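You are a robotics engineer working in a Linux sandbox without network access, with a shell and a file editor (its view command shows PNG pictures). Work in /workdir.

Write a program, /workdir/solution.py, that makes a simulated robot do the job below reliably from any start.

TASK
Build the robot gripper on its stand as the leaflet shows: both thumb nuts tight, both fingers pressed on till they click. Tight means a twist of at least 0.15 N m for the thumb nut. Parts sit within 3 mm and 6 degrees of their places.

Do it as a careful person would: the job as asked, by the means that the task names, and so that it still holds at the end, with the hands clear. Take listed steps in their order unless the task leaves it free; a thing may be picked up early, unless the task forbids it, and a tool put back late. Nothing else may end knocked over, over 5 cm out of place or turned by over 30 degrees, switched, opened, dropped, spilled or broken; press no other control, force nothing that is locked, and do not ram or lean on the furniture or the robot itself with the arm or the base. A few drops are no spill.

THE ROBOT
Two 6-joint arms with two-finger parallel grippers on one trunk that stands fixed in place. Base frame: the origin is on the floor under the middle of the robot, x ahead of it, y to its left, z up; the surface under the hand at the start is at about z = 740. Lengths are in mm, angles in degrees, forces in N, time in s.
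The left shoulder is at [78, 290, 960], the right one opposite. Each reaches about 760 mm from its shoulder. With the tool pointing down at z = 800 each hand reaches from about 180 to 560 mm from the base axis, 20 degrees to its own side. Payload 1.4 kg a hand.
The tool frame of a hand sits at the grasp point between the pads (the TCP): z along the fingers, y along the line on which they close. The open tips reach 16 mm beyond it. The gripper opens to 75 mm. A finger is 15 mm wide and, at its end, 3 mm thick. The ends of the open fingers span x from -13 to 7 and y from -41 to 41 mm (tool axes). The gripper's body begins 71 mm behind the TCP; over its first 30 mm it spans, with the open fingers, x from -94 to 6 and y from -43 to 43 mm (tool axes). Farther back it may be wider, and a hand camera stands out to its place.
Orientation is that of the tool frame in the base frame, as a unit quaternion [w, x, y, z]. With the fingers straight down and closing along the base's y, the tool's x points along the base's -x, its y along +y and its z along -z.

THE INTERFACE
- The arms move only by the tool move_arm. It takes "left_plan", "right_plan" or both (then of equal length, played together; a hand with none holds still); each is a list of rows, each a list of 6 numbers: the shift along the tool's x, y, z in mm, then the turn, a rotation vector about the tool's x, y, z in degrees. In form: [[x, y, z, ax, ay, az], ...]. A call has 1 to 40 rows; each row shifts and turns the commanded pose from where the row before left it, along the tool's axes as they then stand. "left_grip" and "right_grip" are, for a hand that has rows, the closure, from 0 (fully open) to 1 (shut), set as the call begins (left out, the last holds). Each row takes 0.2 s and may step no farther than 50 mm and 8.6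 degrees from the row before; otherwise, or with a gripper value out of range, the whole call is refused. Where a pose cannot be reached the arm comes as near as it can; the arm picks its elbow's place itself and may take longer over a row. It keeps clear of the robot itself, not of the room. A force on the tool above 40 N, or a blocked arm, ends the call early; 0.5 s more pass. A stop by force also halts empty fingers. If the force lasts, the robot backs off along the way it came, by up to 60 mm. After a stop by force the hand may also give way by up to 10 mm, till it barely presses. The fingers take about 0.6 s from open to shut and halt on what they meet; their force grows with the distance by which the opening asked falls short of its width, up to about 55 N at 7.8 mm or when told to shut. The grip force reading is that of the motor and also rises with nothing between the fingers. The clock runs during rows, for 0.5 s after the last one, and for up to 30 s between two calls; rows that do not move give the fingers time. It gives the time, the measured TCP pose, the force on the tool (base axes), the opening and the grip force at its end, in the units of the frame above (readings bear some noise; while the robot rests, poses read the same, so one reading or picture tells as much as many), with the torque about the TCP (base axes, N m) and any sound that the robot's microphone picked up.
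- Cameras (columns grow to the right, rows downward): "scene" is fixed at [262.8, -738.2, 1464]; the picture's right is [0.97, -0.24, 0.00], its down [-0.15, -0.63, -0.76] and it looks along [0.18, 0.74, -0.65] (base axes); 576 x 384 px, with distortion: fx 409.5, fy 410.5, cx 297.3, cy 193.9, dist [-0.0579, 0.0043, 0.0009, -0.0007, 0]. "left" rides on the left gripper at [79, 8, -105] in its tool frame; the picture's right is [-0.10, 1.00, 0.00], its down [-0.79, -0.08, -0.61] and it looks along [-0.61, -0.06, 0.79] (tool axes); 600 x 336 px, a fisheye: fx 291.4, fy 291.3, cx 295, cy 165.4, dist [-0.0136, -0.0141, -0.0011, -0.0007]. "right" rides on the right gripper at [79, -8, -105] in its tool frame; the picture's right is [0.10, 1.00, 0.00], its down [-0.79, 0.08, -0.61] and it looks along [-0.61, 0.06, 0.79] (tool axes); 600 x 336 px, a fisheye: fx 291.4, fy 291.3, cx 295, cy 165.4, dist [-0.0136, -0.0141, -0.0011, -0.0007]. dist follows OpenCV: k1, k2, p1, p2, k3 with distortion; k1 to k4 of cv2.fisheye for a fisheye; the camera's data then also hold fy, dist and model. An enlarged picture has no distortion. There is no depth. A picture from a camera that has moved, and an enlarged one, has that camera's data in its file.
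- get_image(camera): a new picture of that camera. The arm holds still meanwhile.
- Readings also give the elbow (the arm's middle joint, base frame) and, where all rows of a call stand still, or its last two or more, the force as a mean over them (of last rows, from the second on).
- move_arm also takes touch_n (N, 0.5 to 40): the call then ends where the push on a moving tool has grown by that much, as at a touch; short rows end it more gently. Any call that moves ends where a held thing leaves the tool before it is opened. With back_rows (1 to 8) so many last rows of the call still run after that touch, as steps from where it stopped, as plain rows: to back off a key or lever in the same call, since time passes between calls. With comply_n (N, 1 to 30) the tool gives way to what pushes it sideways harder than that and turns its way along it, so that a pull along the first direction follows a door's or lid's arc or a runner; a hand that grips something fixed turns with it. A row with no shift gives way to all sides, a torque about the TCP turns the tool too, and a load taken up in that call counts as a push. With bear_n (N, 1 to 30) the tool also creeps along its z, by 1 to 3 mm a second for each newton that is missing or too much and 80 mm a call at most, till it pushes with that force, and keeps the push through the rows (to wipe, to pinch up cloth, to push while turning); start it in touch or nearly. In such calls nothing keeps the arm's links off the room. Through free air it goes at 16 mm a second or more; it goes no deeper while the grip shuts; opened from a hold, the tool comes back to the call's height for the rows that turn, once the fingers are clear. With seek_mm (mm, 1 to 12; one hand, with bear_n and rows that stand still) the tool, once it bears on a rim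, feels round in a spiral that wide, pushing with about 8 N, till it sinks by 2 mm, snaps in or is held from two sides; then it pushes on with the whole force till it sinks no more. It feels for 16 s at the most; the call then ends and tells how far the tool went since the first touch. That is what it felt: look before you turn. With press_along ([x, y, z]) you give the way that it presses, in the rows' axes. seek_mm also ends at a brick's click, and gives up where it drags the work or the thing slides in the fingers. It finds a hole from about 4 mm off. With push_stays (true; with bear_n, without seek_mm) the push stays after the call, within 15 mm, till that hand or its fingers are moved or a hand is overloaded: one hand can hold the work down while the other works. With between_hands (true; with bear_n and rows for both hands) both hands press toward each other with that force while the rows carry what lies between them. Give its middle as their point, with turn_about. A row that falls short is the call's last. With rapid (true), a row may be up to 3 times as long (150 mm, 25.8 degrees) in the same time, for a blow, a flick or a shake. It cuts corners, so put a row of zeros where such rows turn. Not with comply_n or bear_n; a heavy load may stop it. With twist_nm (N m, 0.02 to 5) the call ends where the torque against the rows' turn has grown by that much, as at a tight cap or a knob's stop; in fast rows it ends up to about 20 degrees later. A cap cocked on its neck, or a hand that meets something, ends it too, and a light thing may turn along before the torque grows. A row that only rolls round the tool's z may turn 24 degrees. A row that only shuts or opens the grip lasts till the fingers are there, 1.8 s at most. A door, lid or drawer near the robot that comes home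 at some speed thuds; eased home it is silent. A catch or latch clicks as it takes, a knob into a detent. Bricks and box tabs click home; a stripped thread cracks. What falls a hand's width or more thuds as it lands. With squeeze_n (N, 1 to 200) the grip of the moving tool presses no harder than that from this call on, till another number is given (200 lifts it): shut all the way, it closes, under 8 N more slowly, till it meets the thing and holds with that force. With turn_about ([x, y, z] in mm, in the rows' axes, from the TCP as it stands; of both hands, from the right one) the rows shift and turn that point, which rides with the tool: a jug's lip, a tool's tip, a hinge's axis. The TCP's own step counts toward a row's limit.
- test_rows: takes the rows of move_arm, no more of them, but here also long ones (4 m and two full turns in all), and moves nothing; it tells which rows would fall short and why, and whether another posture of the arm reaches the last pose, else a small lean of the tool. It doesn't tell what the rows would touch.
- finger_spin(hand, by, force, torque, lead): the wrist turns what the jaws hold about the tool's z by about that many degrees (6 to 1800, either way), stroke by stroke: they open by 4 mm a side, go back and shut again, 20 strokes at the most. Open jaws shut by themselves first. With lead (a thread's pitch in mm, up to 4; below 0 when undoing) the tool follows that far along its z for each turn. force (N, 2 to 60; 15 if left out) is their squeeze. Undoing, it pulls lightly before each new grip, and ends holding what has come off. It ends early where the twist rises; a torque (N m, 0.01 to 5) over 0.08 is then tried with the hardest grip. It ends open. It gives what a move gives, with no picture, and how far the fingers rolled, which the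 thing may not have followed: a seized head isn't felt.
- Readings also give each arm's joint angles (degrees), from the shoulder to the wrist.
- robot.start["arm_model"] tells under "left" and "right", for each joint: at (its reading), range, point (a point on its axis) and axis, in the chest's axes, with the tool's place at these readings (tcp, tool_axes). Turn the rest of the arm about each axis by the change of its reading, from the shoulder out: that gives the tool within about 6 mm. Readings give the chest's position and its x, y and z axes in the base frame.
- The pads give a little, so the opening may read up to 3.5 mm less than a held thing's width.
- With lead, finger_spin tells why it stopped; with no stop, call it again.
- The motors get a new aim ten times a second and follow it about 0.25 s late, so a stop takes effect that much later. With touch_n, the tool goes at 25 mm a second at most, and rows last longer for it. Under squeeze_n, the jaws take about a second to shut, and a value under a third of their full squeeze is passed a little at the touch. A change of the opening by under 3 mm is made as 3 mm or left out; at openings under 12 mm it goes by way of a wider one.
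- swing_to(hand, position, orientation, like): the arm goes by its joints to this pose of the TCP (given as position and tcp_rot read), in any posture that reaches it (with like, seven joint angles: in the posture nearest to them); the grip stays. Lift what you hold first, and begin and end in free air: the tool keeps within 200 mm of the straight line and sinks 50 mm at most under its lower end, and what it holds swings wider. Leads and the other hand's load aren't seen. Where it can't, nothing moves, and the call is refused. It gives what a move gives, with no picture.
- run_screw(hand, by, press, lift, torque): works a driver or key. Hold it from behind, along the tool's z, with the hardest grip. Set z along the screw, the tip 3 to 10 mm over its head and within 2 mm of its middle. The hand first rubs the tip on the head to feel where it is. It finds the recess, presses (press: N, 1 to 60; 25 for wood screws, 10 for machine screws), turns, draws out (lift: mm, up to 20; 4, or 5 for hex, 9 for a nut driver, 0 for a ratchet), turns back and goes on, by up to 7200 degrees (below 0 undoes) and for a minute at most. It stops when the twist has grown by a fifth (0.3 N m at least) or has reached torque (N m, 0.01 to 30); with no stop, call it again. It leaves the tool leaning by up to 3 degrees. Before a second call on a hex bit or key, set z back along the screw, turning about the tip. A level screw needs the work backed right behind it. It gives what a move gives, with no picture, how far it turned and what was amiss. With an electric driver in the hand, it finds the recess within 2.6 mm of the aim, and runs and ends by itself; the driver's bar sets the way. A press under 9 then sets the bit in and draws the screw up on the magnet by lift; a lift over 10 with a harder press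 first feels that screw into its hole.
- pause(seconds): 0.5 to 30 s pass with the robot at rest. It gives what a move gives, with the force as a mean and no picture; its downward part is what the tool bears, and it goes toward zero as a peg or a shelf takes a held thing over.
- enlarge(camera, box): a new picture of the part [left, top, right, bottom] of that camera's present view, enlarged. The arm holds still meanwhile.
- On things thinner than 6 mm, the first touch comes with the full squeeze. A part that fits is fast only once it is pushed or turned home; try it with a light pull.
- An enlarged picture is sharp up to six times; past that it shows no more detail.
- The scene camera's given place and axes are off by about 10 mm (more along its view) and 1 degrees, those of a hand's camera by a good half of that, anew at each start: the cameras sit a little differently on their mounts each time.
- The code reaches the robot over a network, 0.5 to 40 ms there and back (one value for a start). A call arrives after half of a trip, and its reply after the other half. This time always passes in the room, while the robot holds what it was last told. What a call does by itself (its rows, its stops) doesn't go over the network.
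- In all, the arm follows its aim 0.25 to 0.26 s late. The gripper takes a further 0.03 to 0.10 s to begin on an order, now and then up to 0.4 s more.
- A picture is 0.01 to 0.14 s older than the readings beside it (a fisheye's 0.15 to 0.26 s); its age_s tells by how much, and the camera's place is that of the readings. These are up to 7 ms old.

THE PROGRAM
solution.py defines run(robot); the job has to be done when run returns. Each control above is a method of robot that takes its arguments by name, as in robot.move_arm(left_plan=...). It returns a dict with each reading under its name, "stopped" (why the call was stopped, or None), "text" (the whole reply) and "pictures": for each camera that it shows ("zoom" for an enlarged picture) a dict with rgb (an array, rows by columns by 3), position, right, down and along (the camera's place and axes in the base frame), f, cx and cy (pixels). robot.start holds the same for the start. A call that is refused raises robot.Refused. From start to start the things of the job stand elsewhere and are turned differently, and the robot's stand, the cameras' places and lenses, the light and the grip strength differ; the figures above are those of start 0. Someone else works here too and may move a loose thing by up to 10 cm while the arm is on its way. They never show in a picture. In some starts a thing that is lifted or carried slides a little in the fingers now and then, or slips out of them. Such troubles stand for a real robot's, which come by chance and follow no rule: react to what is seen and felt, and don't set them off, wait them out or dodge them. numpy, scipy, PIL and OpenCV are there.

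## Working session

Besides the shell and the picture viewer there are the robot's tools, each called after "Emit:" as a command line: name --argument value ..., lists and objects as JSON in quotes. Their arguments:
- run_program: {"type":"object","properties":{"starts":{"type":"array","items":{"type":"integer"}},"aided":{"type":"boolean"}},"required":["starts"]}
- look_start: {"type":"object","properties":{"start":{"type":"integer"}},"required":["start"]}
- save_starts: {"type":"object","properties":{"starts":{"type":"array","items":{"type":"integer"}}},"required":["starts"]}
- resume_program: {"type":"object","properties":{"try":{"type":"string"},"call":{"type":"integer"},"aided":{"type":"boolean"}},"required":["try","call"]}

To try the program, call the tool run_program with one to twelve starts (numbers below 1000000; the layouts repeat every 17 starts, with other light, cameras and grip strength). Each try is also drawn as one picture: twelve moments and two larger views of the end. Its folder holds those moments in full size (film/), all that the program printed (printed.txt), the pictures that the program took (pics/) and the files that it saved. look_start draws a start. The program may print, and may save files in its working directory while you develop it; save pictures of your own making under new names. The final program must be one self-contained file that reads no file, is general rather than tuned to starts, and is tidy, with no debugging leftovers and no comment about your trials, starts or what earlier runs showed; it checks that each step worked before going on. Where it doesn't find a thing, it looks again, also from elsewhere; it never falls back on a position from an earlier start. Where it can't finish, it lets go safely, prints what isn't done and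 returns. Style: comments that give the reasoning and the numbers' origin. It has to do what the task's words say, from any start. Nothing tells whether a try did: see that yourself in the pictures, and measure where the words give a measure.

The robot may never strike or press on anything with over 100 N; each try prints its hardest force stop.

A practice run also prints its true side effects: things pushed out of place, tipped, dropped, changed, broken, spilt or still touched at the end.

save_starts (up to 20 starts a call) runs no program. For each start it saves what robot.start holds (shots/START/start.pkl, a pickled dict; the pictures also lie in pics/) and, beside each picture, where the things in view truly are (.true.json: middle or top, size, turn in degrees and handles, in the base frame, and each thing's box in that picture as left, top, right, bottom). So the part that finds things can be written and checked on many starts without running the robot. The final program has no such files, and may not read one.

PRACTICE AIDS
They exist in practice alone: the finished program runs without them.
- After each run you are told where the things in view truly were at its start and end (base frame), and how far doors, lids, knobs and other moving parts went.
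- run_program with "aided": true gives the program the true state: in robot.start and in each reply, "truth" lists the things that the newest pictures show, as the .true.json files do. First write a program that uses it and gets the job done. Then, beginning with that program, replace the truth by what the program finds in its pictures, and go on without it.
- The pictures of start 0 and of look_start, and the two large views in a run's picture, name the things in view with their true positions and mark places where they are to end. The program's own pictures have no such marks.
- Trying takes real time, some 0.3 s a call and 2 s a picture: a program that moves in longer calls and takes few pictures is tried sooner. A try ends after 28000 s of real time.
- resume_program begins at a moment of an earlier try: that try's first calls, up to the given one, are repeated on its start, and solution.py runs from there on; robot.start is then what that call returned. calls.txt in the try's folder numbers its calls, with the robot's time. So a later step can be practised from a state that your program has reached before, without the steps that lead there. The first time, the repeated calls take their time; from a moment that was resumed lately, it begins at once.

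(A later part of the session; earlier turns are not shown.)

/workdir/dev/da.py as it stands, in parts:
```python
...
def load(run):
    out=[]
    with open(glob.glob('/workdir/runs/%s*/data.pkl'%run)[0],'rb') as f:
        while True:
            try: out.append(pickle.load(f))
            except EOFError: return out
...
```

```bash
cd /workdir; python - <<'E'
import json,glob
for f in glob.glob('shots/11/**/*scene*.true.json',recursive=True):
    d=json.load(open(f))
    d=d if isinstance(d,list) else d.get('things',d)
    print([t for t in d if 'nut' in str(t.get('name'))])
E
for r in 044_start113 051_start130; do grep -m6 "thumb nut@" runs/$r/log.txt | cut -c1-200; done; cat src/j_work.py
```

```text
[{'name': 'thumb nut', 'centre': [361.0, -67.0, 749.0], 'size': [22.0, 22.0, 18.0], 'yaw': -178.0, 'tilt': 0, 'foot_top_z': [740.0, 758.0]}, {'name': 'thumb nut', 'centre': [518.0, -29.0, 749.0], 'size': [22.0, 22.0, 18.0], 'yaw': 74.0, 'tilt': 4, 'foot_top_z': [740.0, 759.0], 'box': [246, 155, 255, 164]}]
  68  122.7 review [thumb nut@[517, -29, 748]/0.39]
 150  277.8 plan thumb nut@[520, -28, 748]/0.80 9.83 [[l [520. -28.] 22 20 9.32] [l [420. 280.] 22 20 0.51]]
 162  293.4 plan thumb nut@[520, -30, 748]/0.80 0.32 [[l [420. 280.] 22 25 0.32]]
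 632  798.8 plan thumb nut@[361, -68, 748]/0.66 0.74 [[l [361. -68.] 22 10 0.69] [l seat 22 10 0.05]]
 643  817.6 plan thumb nut@[363, -69, 748]/0.66 0.06 [[l seat 22 11 0.06]]
 726  959.2 plan thumb nut@[420, 280, 748]/0.80 1.44 [[l [420. 280.] 22 30 0.98] [l seat 22 30 0.46]]
  50   90.8 review [thumb nut@[517, -30, 748]/0.39 pinion@[551, 35, 749]/0.39]
 152  269.3 plan thumb nut@[519, -30, 748]/0.88 12.05 [[l [519. -30.] 22 20 11.53] [l [420. 280.] 22 20 0.51]]
 163  289.1 plan thumb nut@[519, -30, 748]/0.88 0.29 [[l [420. 280.] 22 24 0.29]]
 620  784.3 plan thumb nut@[361, -68, 748]/0.75 0.14 [[l [361. -68.] 22 10 0.09] [l seat 22 10 0.05]]
 631  800.5 plan thumb nut@[363, -68, 748]/0.75 0.06 [[l seat 22 11 0.06]]
 718  946.6 plan thumb nut@[420, 280, 748]/0.88 1.44 [[l [420. 280.] 22 30 0.98] [l seat 22 30 0.46]]
from i_grasp import *


# ----------------------------------------------------------------------------------------------
# Taking parts up and setting them down.
# ----------------------------------------------------------------------------------------------

SQUEEZE = 35  # N: holds the heaviest part at any lean, and is far from crushing any
SLIDES = np.array(list(product(np.arange(-21, 22, 1.5), [0], np.arange(-12, 25, 1.5))))  # as far as the jaws still hold
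RIVAL_ODDS = 1.2  # the wrong way round gets a fifth of the right one's evidence, but for a pad up to all of it


class Handler(Planner):
    def __init__(self, robot):
        super().__init__(robot)
        self.last_seen = None  # where a part went missing
        self.fallen = set()  # the kinds of which one has gone missing, and may lie any way up since

    def locate(self, arm, thing, reach, spread, rivals=()):
        """Correct a part's pose by a close picture. Halts if the part is gone, or lies as a rival pose has it."""
        model, found = thing.model, []
        picture = arm.picture(thing.middle(), model.radius + reach + 6)
        hiders, back, weight = self.hiders(picture, [thing]), inv(picture.pose), np.array(spread[:3]) ** -2.0
        for W in [thing.pose, *rivals]:
            middle = apply(back @ W, model.middle)
            change, _ = best_shift(picture, [(model, back @ W)], reach * picture.f / middle[2], hiders, coarse=4)
            # Of the places on that line of sight, take the one that the spread makes likeliest.
            ray, to_eye = (picture.pose[:3, :3] @ v for v in (apply(change, middle), -middle))
            slid = to_eye - ray * (ray @ (weight * to_eye)) / (ray @ (weight * ray))
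            W, result = settle(picture, model, shift(*slid) @ W, hiders, spread, (14, 7, 3))
            found.append((*judge(picture, model, back @ W, hiders, result), W))
        k = np.argmax([f[0] / (RIVAL_ODDS if k else 1) for k, f in enumerate(found)])
        known, (_, likely, W) = [thing.pose, *rivals][k], found[k]
        LOG(' locate', k, [round(f[0]) for f in found], likely, delta_of(inv(known) @ W))  # dev
        KEEP('locate ' + thing.kind.name, picture, [(model, back @ W)] + hiders)  # dev
        if likely < (0.33 if model.radius > 60 else 0.2):  # a long part that has slid aside still matches in places
            self.lose(thing, "the %s is not where it was")
        # The picture gives the part against the hand, so the arm is corrected rather than the table's height.
        arm.chain = arm.chain.moved(shift(0, 0, (apply(known, model.middle) - apply(W, model.middle))[2]))
        thing.pose = self.level(thing, known, W)
        if k:
            raise Halt("the %s lies the other way round" % thing.kind.name)

    def rivals(self, thing):
        """The poses that a part's own may be mistaken for: end for end. Only one that has fallen may be
        upside down or, if it is a pad, which is nearly as wide as it is long, turned by a quarter."""
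        kind, found = thing.kind, []
        foot = apply(thing.pose, kind.model.skin())[:, 2].min()
        for angle, half in product(range(0, 360, 90 if kind is PAD else 180), (0, 180)):
            flipped = thing.pose[:3, :3] @ rot_z(half) @ rot_x(angle)
            rest = max(kind.rests, key=lambda rest: rest[2, :3] @ flipped[2])
            if rest[2, :3] @ flipped[2] > 0.97 and (angle + half > 0 if kind.period == 360 else angle and kind in self.fallen):
                W = pose(rot_z(heading(pose(flipped) @ inv(rest)))) @ rest
                found.append(shift(*(thing.middle() - apply(W, kind.model.middle))[:2], foot) @ W)
        return found

    def grip(self, thing, h, site):
        """Shut the jaws on a part. It is looked at on the way down and again between the jaws, as it may have
        been moved. Gives the poses in the tool's frame that it may have if the jaws have not squared it."""
        arm, true_hold, width, skew = site.arm, site.holds.tools[h], site.holds.widths[h], site.skewed[site.checked[h][0]]
        part, tool, opening = site.choice(h)
        hold, closing = inv(thing.pose) @ tool, (inv(thing.pose) @ part @ true_hold)[:3, 1]
        self.travel(arm, arm.chain.joints(tool @ shift(0, 0, -STANDOFF)), opening, rest=0)
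        arm.find_aim()
        self.locate(arm, thing, 10, [4, 4, 2, 0.7, 0.7, 5], self.rivals(thing))
        arm.glide(thing.pose @ hold, 16, rest=2)
        for attempt in range(3):
            if arm.lost_aim:
                raise Halt("the %s hand met something" % arm.side)
            self.locate(arm, thing, 5, [2, 2, 1.2, 0.5, 0.5, 3])
            now, goal = arm.tool(), thing.pose @ hold
            miss = delta_of(inv(now) @ goal)
            LOG(' at grip', miss)  # dev
            if miss[2] > 10:
                raise Halt("the %s hand has landed on something" % arm.side)
            if attempt == 2 or (np.abs(miss) < [2, 1.3, 2, 4, 6, 4]).all():
                break
            arm.nudge(now[:3, 3], (miss.reshape(2, 3) @ now[:3, :3].T).ravel(), np.repeat([0.7, 2.0], 3))
        arm.wait(6, opening=0, squeeze_n=SQUEEZE)
        LOG(' shut', arm.width, width, arm.reply[arm.side + '_grasp_force'])  # dev
        if not width - 4.7 < arm.width < width + 2.3 + skew / 4:
            arm.wait(2, opening)
            self.lose(thing, "the jaws missed the %s, and may have upset it")
        # The jaws have centred the part, and squared it with their faces unless friction has kept it askew.
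        found = inv(arm.tool()) @ thing.pose
        twist = np.cross(found[:3, :3] @ closing, Y)
        twist *= np.degrees(np.arcsin(norm(twist))) / max(norm(twist), 1e-9)
        ways = [about(PINCH, np.r_[0, 0, 0, share * twist]) @ found for share in np.linspace(1, 0, 1 + int(np.ceil(skew / 12)))]
        square, *askew = (shift(0, -apply(G @ hold, PINCH)[1], 0) @ G for G in ways)
        arm.held, arm.span, self.fresh_grip = (thing, square), width, True
        return askew

    def fetch(self, thing, h, site):
        """Take a part up."""
        askew = self.grip(thing, h, site)
        self.lift(site.arm, 28)
        site.arm.forget_fix()
        self.weigh_up(site.arm, askew)

    def lift(self, arm, height):
        """Raise a hand straight up, as far toward a height as it can go."""
        for up in np.linspace(height, 0, 5)[:-1]:
            if arm.margin(arm.chain.joints(shift(0, 0, up) @ arm.tool())) > 1:
                return arm.glide(shift(0, 0, up) @ arm.tool(), 9, rest=2)

    def level(self, thing, known, W):
        """A measured pose, with the height and the lean of a known one. A round part that stands upright
        keeps its heading, too."""
        round_one = not thing.kind.period and abs(known[2, 2]) > 0.9
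        level = pose(rot_z(0 if round_one else heading(W @ inv(known)))) @ known
        return shift(*(apply(W, thing.model.middle) - apply(level, thing.model.middle)) * [1, 1, 0]) @ level

    def nearest_turn(self, kind, A, B):
        """Of the turns that leave a part as it is, the one that brings B nearest to A."""
        M = A[:2, :3] @ B[:2, :3].T
        angle = np.degrees(np.arctan2(M[1, 0] - M[0, 1], M[0, 0] + M[1, 1]))
        return pose(rot_z(angle - wrap(angle, kind.period) if kind.period else angle))

    def weigh_up(self, arm, others=()):
        """Measure how a part sits in the jaws. It can have slid along them and swung about their axis."""
        self.check_hold(arm)
        thing, G = arm.held
        model = thing.model
        picture = arm.picture(apply(arm.tool() @ G, model.middle), model.radius + 20)
        hiders, eye = self.hiders(picture, [thing]), inv(arm.mount())

        def fitted(guess):
            result = fit([(picture, model, hiders)], lambda v: [eye @ about(PINCH, v) @ guess], [1.3, 0.8, 1.3, 2, 2, 2])
            guess = about(PINCH, result.values) @ guess
            return (*judge(picture, model, eye @ guess, hiders, result), guess)

        near, far = [], []
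        for guess in (G, *others):
            change, _ = best_shift(picture, [(model, eye @ guess)], 3 * picture.f / 140, hiders, coarse=4)
            moved = apply(inv(eye) @ change @ eye @ guess, model.middle) - apply(guess, model.middle)
            near += [fitted(guess), fitted(shift(*moved * [1, 0, 1]) @ guess)]
        for swing in range(-48, 49, 4):
            guess = about(PINCH, [0, 0, 0, 0, swing, 0]) @ G
            slide, score = best_slide(picture, model, eye @ guess, SLIDES @ eye[:3, :3].T, hiders)
            slide = slide @ eye[:3, :3]
            far.append((score, 1 + (norm(slide) / 30) ** 2 + (swing / 40) ** 2, shift(*slide) @ guess))
        far = [(odds, *fitted(guess)) for _, odds, guess in sorted(far, key=lambda f: -f[0] / f[1])[:4]]
        # One view tells little about depth and swing, least of all of a pad, which shows only its outline.
        # So a part counts as slipped only if that explains the picture clearly better.
        evidence, likely, best = max(near, key=lambda f: f[0])
        slipped = [f for f in far if f[1] > f[0] * evidence and f[2] > likely * (1.35 if thing.kind is PAD else 1.1)]
        if slipped:
            _, _, likely, best = max(slipped, key=lambda f: f[1] / f[0])
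        LOG(' in hand', likely, delta_of(shift(*-PINCH) @ best @ inv(G) @ shift(*PINCH)), arm.width, 'slipped' * bool(slipped))  # dev
        KEEP('hand ' + thing.kind.name, picture, [(model, eye @ best)] + hiders)  # dev
        if likely > 0.24:
            arm.held = thing, best

    def check_hold(self, arm):
        """Jaws that have shut further than the part's width allows have lost it."""
        if arm.width < arm.span - min(5, 0.85 * arm.span):
            thing, G = arm.held
            thing.pose, arm.held = arm.tool() @ G, None
            self.lose(thing, "the %s slipped from the jaws")

    def lose(self, thing, why):
        """Take a part off the map; it has to be looked for before the work goes on."""
        self.things = [t for t in self.things if t is not thing]
        self.last_seen = thing.middle()
        self.fallen.add(thing.kind)
        raise Halt(why % thing.kind.name)

    def retreat(self, arm):
        """Draw an open hand away, upward or backward, whichever leaves more air."""
        start, ways = arm.tool(), []
        for share in (0.0, 0.5, 1.0):
            way = unit(share * -start[:3, 2] + (1 - share) * Z)
            for length in (60, 40, 20):
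                line = [shift(*way * s) @ start for s in np.linspace(0, length, 6)[1:]]
                if arm.margin(arm.chain.joints(line[-1])) > 1:
                    gaps = [self.hand_gap(T, arm.width) for T in line]
                    ways.append((min(min(gaps), 5) + 0.05 * gaps[-1], line[-1]))
                    break
        if ways:
            arm.glide(max(ways, key=lambda w: w[0])[1], 14, rest=1)

    def set_down(self, arm, part, opening):
        """Put the part in hand on the table and let go."""
        thing = arm.held[0]
        self.travel(arm, arm.chain.joints(shift(0, 0, 28) @ part @ inv(arm.held[1])), rest=0)
        self.weigh_up(arm)
        tool = part @ inv(arm.held[1])
        tool = shift(0, 0, max(0.0, self.table + 1 - apply(tool, hand_corners(opening))[:, 2].min())) @ tool
        # 2 mm more than the arm's model asks for makes sure that it touches; the arm gives way.
        arm.glide(shift(0, 0, -2) @ tool, 9, free=False)
        self.check_hold(arm)
        arm.relax()
        arm.wait(2, opening)
        arm.held, thing.pose = None, part
        self.retreat(arm)

    def put_away(self, arm):
        """Lower a part that fits no plan onto a free spot, as nearly at rest as the hand can get it.
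        It settles as it will, so it has to be looked for afterwards."""
        (thing, G), opening, ways = arm.held, min(arm.span + 14, OPEN), []
        for spot, angle, slant in product(self.free_spots(thing), range(0, 360, 30), range(-60, 61, 10)):
            T = pose(rot_z(angle) @ rot_y(180 + slant))
            foot = apply(T @ G, thing.model.corners)[:, 2].min()
            fall = max(0.0, foot + 2.5 - apply(T, hand_corners(opening))[:, 2].min())
            T = shift(*spot - [*apply(T @ G, thing.model.middle)[:2], foot - fall]) @ T
            askew = min(norm(rest[2, :3] - (T @ G)[2, :3]) for rest in thing.kind.rests)
            if self.inland(apply(T @ G, thing.model.corners)).min() > 10:
                ways.append((6 * askew + fall / 4 + (slant / 45) ** 2 + norm(spot - arm.tool()[:3, 3]) / 300, T))
        for _, T in sorted(ways, key=lambda way: way[0]):
            q = arm.chain.joints(np.array([T, shift(0, 0, 30) @ T]))
            if (arm.margin(q).min() > 5 and self.link_gap(arm, q[0]) > 8 and self.hand_gap(T, opening, floor=False) > 5
                    and self.part_gap(thing.model, T @ G, floor=False) > 8):
                self.set_down(arm, T @ G, opening)
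                self.lose(thing, "the %s had to be put down")
        raise Stuck("there is no place to put the %s down" % thing.kind.name)


# ----------------------------------------------------------------------------------------------
# Fitting parts. The hand's own camera and the other hand's watch the part and its seat from two
# sides, which takes the arm's errors out and gives the depth that one camera lacks.
# ----------------------------------------------------------------------------------------------

GATE = 3.3, 6.5  # a part is lined up between these heights over its lead-in


class Fitter(Handler):
    pictures = ()  # the newest ones of the assembly

    def assembly(self, skip=()):
        return [t for t in self.things if (t.built or t is self.stand) and t not in skip]
< truncated lines 244-337 >
...s], self.holder(thing)
        start = {t: guesses.get(t, self.where(t)) for t in [thing] + group}
        steady = [t for t in self.assembly([thing]) if t.kind not in LOOSE]
        owners = list(product(range(len(arms)), [thing] + group[-1:] + steady))
        terms = [(self.pictures[k], t.model, self.hiders(self.pictures[k], [t])) for k, t in owners]
        stack = {t: s.nominal(self) for s, t in self.placed.items() if t.kind in STACKED}
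        # What may be off, and by about how much: each arm, the part, the loose parts under it, each stacked part.
        spread = [([0.7] * 3 + [0.1] * 3) if arm.fixed else ([2.5] * 3 + [0.4] * 3) for arm in arms]
        spread += [slip * np.array([1.5, 0.5, 1.5, 1, 2, 1] if holder else [1, 1, 1, 2, 2, 2]), [1.2, 0.6, 0.3, 2, 1, 1.5]]
        spread += [[0.4, 0.4, 0.3]] * len(stack)
        tool, n = holder and holder.tool(), len(arms)

        def changes(v):
            *fixes, own, lower = v[:6 * n + 12].reshape(-1, 6)
            fixes = [about(centre, six) for six in fixes]
            moved = {t: W @ pose(rot_z(a), (x, y, 0)) for (t, W), (x, y, a) in zip(stack.items(), v[6 * n + 12:].reshape(-1, 3))}
            moved.update({t: start[group[0]] @ delta(lower) @ inv(start[group[0]]) @ start[t] for t in group})
            if holder:
                moved[thing] = fixes[arms.index(holder)] @ tool @ about(PINCH, own) @ inv(tool) @ start[thing]
            else:
                moved[thing] = about(apply(start[thing], thing.model.middle), own) @ start[thing]
            return fixes, moved

        def places(v):
            fixes, moved = changes(v)
            backs = [inv(fix @ picture.pose) for fix, picture in zip(fixes, self.pictures)]
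            return [backs[k] @ moved.get(t, t.pose) for k, t in owners]

        result = fit(terms, places, np.concatenate(spread), (16, 8, 3), 6.0)
        # Each view counts by the root of its size, as it is the small far one that tells the depth.
        own = [(count, share, likeness(*term[:2], T, term[2])[0]) for (_, t), term, T, count, share
               in zip(owners, terms, places(result.values), result.counts, result.shares) if t in start]
        score = sum(np.sqrt(count) * max(share * tinted - 0.15, 0) for count, share, tinted in own)
        LOG('  observe %.1f' % score if to_beat < 0 else '  resought %.1f/%.1f' % (score, to_beat), ['%s:%d/%.2f' % (t.kind.name[:4] if t.kind else 'stand', c, s) for (_, t), c, s in zip(owners, result.counts, result.shares) if c > 25 or t is thing], result.values[6 * n:6 * n + 6 + 6 * bool(group)].round(1), result.values[-3:].round(1))  # dev
        if score > to_beat:
            fixes, moved = changes(result.values)
            for k, picture in enumerate(self.pictures): KEEP('observe ' + thing.kind.name, picture, [(t.model, T) for (j, t), T in zip(owners, places(result.values)) if j == k] + self.hiders(picture, [t for _, t in owners]))  # dev
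            for picture, arm, fix in zip(self.pictures, arms, fixes):
                arm.chain, arm.fixed = arm.chain.moved(fix), True
                picture.pose = arm.camera()
            for t, W in moved.items():
                t.pose = W
            if holder:
                holder.held = thing, inv(holder.tool()) @ thing.pose
        return score, min([share for count, share, _ in own if count > 15], default=1.0)

    def best_guess(self, thing, guesses):
        """Of some poses of a part, the one that the newest pictures bear out best after a fit, and how well."""
        terms = [(picture, thing.model, self.hiders(picture, [thing])) for picture in self.pictures]
        found = []
        for W in guesses:
            seen = lambda v: [inv(picture.pose) @ about(apply(W, thing.model.middle), v) @ W for picture in self.pictures]
            result = fit(terms, seen, [1.2, 1.2, 1.2, 2.5, 2.5, 2.5], (10, 5, 3))
            tinted = [likeness(picture, thing.model, T, hiders)[0] for (picture, _, hiders), T in zip(terms, seen(result.values))]
            score = np.dot(result.counts, np.multiply(result.shares, tinted)) / (sum(result.counts) + 10)
            found.append((self.pictures[0].pose @ seen(result.values)[0], score))
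        LOG('  guesses', [f[1] for f in found])  # dev
        return max(enumerate(found), key=lambda f: f[1][1] * (1.15 if f[0] == 0 else 1))[1]

    def offset(self, thing, step):
        """The seat, turned as the part is, and the part's miss: shift of its foot and turn, in base axes."""
        W, seat = self.where(thing), step.seat(self)
        seat = seat @ self.nearest_turn(thing.kind, inv(seat) @ W, np.eye(4))
        return seat, np.r_[W[:3, 3] - seat[:3, 3], turn_of(W[:3, :3] @ seat[:3, :3].T)]

    def line_up(self, arm, cameras, step, aside):
        """Bring the part in hand to the gate, shifted aside by a little. From there it is dipped in by the
        shoulder alone, as other joints would first have to cross their dead bands. The gate lies on the
        arc that passes through the middle of the lead-in, 1 mm under the rim."""
        thing = arm.held[0]
        length = max(np.abs(thing.model.corners[:, :2]).max(), 1)
        tolerance = np.array([0.4 * step.play] * 2 + [1.2] + [min(1.0, 35 / length)] * 2
                             + [np.degrees(0.4 * step.play / length) if thing.kind.period else 2])
        seen, nudges, entry = False, 0, step.rim - 1
        for attempt in range(24):
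            seat, miss = self.offset(thing, step)
            point = seat[:3, 3] + miss[:3]
            arc = arm.chain.jacobian(arm.joints(), point)[:3, 1]
            miss[:3] -= aside + entry * seat[:3, 2] + arc / arc[2] * np.clip(miss[2] - entry, *GATE)
            LOG('  gate', miss)  # dev
            if norm(miss[:3]) > 6 or norm(miss[3:]) > 5:
                arm.glide(about(point, -miss + [0, 0, 1.5, 0, 0, 0]) @ arm.tool(), 12, rest=1)
                arm.relax()
                seen = False
            elif not seen:
                self.observe(cameras, thing, step)
                seen = True
            elif (np.abs(miss) < (1.2 + 0.06 * attempt) * tolerance).all() or not arm.nudge(point, -miss, tolerance):
                if nudges < 1:
                    return
                seen, nudges = False, -2
            else:
                nudges += 1
            self.check_hold(arm)
        if norm(miss[:2]) > step.play + 1.5:
            raise Halt("something keeps the %s from lining up" % thing.kind.name)

    def dip(self, arm, step):
        """Lower the part in hand from the gate to just past its rim. Tells whether it went that far."""
        thing, q = arm.held[0], arm.joints()
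        seat, miss = self.offset(thing, step)
        fall, height = arm.chain.jacobian(q, seat[:3, 3] + miss[:3])[2, 1], max(step.rim - 5.5, -2)
        arm.follow(q + np.outer([0.4, 0.7, 1], [0, (height - miss[2]) / fall, 0, 0, 0, 0]), free=False)
        self.check_hold(arm)
        LOG('  dip to', height, self.offset(thing, step)[1], arm.force)  # dev
        return self.offset(thing, step)[1][2] < height + 3

    def wriggle(self, arm, step):
        """Rubber sticks on a bevel under a straight push, and slides once it is rubbed. So keep the push up and
        roll the hand to and fro, but only till the part has passed its rim. Tells whether it has."""
        aim, passed = arm.aim, False
        for roll in np.outer([6, -6, 8, -8, 5, -5], np.eye(6)[5]):
            if not passed and arm.margin(arm.joints() + 1.3 * roll) > 0:
                if not arm.send([aim + roll] * 2):
                    return False
                passed = self.offset(arm.held[0], step)[1][2] < step.rim - 2.8
                LOG('  wriggle', roll[5], self.offset(arm.held[0], step)[1][2])  # dev
        return arm.send([aim] * 2) and passed

    def sink(self, arm, step, height):
        """Lower the part in hand straight toward a height over its seat. Gives the height that it reached."""
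        thing = arm.held[0]
        arm.follow(arm.straight(self.offset(thing, step)[0] @ shift(0, 0, height) @ inv(arm.held[1])), free=False)
        self.check_hold(arm)
        LOG('  sink to', height, self.offset(thing, step)[1], arm.force)  # dev
        return self.offset(thing, step)[1][2]

    def press(self, arm, cameras, step):
        """Push the part in hand home: a finger till it snaps, any other part till it is down."""
        thing, seat = arm.held[0], step.seat(self)
        point = apply(seat, step.socket)
        for force in (14, 20, 26, 32) if step.click else (6, 12):
            if arm.snapped if step.click else self.offset(thing, step)[1][2] < 1.0:
                break
            arm.wait(1, squeeze_n=200)
            arm.push(point, -force * Z)
            arm.relax(2)
            self.check_hold(arm)
            self.observe(cameras, thing, step)
            LOG('  pressed', force, arm.snapped, self.offset(thing, step)[1])  # dev
            if arm.lost_aim:
                arm.find_aim()

    def slide(self, step, finger):
        """How far a finger, and with it its rack, lies from its place along the rack's channel, as a shift."""
        along = self.stand.pose[:3, 0]
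        return along * (along @ (apply(self.where(finger), step.socket) - apply(step.nominal(self), step.socket)))

    def slide_back(self, arm, cameras, step):
        """A rack slides easily in its channel. Move it back to its place by the finger in hand."""
        thing = arm.held[0]
        for excess in (1.1, 1.4, 1.8, 2.2):  # the play between the parts takes up some of each move
            miss = self.slide(step, thing)
            LOG('  rack off by', miss)  # dev
            if norm(miss) < 1.0:
                break
            before = self.where(thing)
            arm.glide(shift(*-miss * min(excess, 1 + 2 / norm(miss))) @ arm.tool(), 3, free=False)
            arm.relax()
            for lower in self.under(step):
                lower.pose = shift(*unit(miss) * (unit(miss) @ (self.where(thing) - before)[:3, 3])) @ lower.pose
            self.observe(cameras, thing, step)

    def insert(self, arm, cameras, step, drop, tries):
        """Line the part in hand up and lower it, till it is as far in as a hand takes it. Gives the least
        height reached. It goes in stages, as the arm presses the harder the farther its aim lies beyond a stop."""
        thing, aside, lowest = arm.held[0], np.zeros(3), np.inf
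        for _ in range(tries):
            self.line_up(arm, cameras, step, aside)
            stages = sorted({max(drop - 2, step.rim - 11), drop - 2}, reverse=True)
            for stage in stages if self.dip(arm, step) or thing.kind not in CAPS or self.wriggle(arm, step) else ():
                if self.sink(arm, step, stage) > stage + 3.5:
                    break
            self.observe(cameras, thing, step)
            LOG(' down', self.offset(thing, step)[1])  # dev
            if drop == 0 and self.offset(thing, step)[1][2] < step.past(drop):
                self.press(arm, cameras, step)
            seat, miss = self.offset(thing, step)
            lowest = min(lowest, miss[2])
            if lowest < step.home(drop):
                return lowest
            # Where it has stuck tells on which side it caught.
            aside = np.clip(aside - 0.4 * (miss[:3] - miss[2] * seat[:3, 2]) * [1, 1, 0], -0.6, 0.6)
            arm.find_aim()
            self.lift(arm, step.rim + 5 - miss[2])
        self.lift(arm, 8)
        return lowest

    def fit_part(self, arm, step, part, opening):
        """Put the part in hand into its seat, let go, and see whether it sits."""
        thing = arm.held[0]
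        over = lambda height: shift(0, 0, height) @ part @ inv(arm.held[1])
        watch = lambda anew=False: self.post_watcher(arm, [over(step.rim + 3), over(step.clear + 6)], thing,
                                                     shift(0, 0, step.rim + 3) @ part, anew)
        watcher = watch()
        self.travel(arm, arm.chain.joints(over(step.clear + 6)), rest=0)
        cameras = [arm] + (watcher if watcher and self.sees(watcher[0], part[:3, 3]) else watch())
        arm.find_aim()
        self.weigh_up(arm)
        self.observe(cameras, thing, step, 1.5)
        arm.snapped, drop = False, step.drop(inv(arm.held[1]), arm.span)
        lowest = self.insert(arm, cameras, step, drop, 3)
        if lowest >= step.home(drop):
            cameras = [arm] + watch(anew=True)
            lowest = min(lowest, self.insert(arm, cameras, step, drop, 4))
        if lowest >= step.home(drop):
            if thing.kind is PAD and PAD in self.fallen and lowest > step.rim - 1.3:
                # Its ends look much alike, and this one doesn't even go over the finger's bevel.
                arm.held = thing, arm.held[1] @ about(PAD.model.middle, np.r_[0, 0, 0, 180 * X])
            raise Halt("the %s won't go in" % thing.kind.name)
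        if step.click:
            if not arm.snapped and not self.holds_fast(arm, cameras, step):
                raise Halt("the finger hasn't clicked")
            self.slide_back(arm, cameras, step)
        arm.relax()
        arm.wait(2, opening)
        seat, miss = self.offset(thing, step)
        arm.held, thing.pose = None, shift(*miss[:2], 0) @ seat
        self.retreat(arm)
        self.check_seat(cameras, thing, step, miss[2])

    def holds_fast(self, arm, cameras, step):
        """Try a light pull on the part in hand."""
        arm.push(apply(step.seat(self), step.socket), 4 * Z)
        arm.relax(2)
        self.observe(cameras, arm.held[0], step)
        return self.offset(arm.held[0], step)[1][2] < 0.8

    def check_seat(self, cameras, thing, step, height, least=0.12):
        """See whether a part that was let go at a height has got to its seat. If it hasn't by a second
        look from elsewhere either, it counts as loose again."""
        start = thing.pose
        # The task allows 3 mm and 6 degrees; two cameras measure to about 0.5 mm and 1 degree.
        for second, limit in enumerate((2.2, 2.5)):
            if second:
                thing.pose = start
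                cameras = self.watch_with_both(thing)
            self.observe(cameras, thing, step, 1.5)
            thing.pose, score = self.best_guess(thing, [shift(0, 0, up) @ thing.pose for up in np.arange(0, max(height, 0) + 1.5, 3)])
            seat, miss = self.offset(thing, step)
            LOG('SEATED', thing.kind.name, miss, score)  # dev
            if score >= least and norm(miss[:3]) < limit + (len(cameras) < 2) and norm(miss[3:]) < 5.5:
                thing.built, self.placed[step] = True, thing
                # Whichever of its equal turns it has, the next part goes on as the leaflet shows.
                thing.pose = shift(*miss[:2], 0) @ (step.seat(self) if thing.kind.period else seat) @ pose(rot_z(miss[5]))
                return
        if score < least:
            self.lose(thing, "the %s is not to be seen in its seat")
        raise Halt("the %s doesn't sit right" % thing.kind.name)
```

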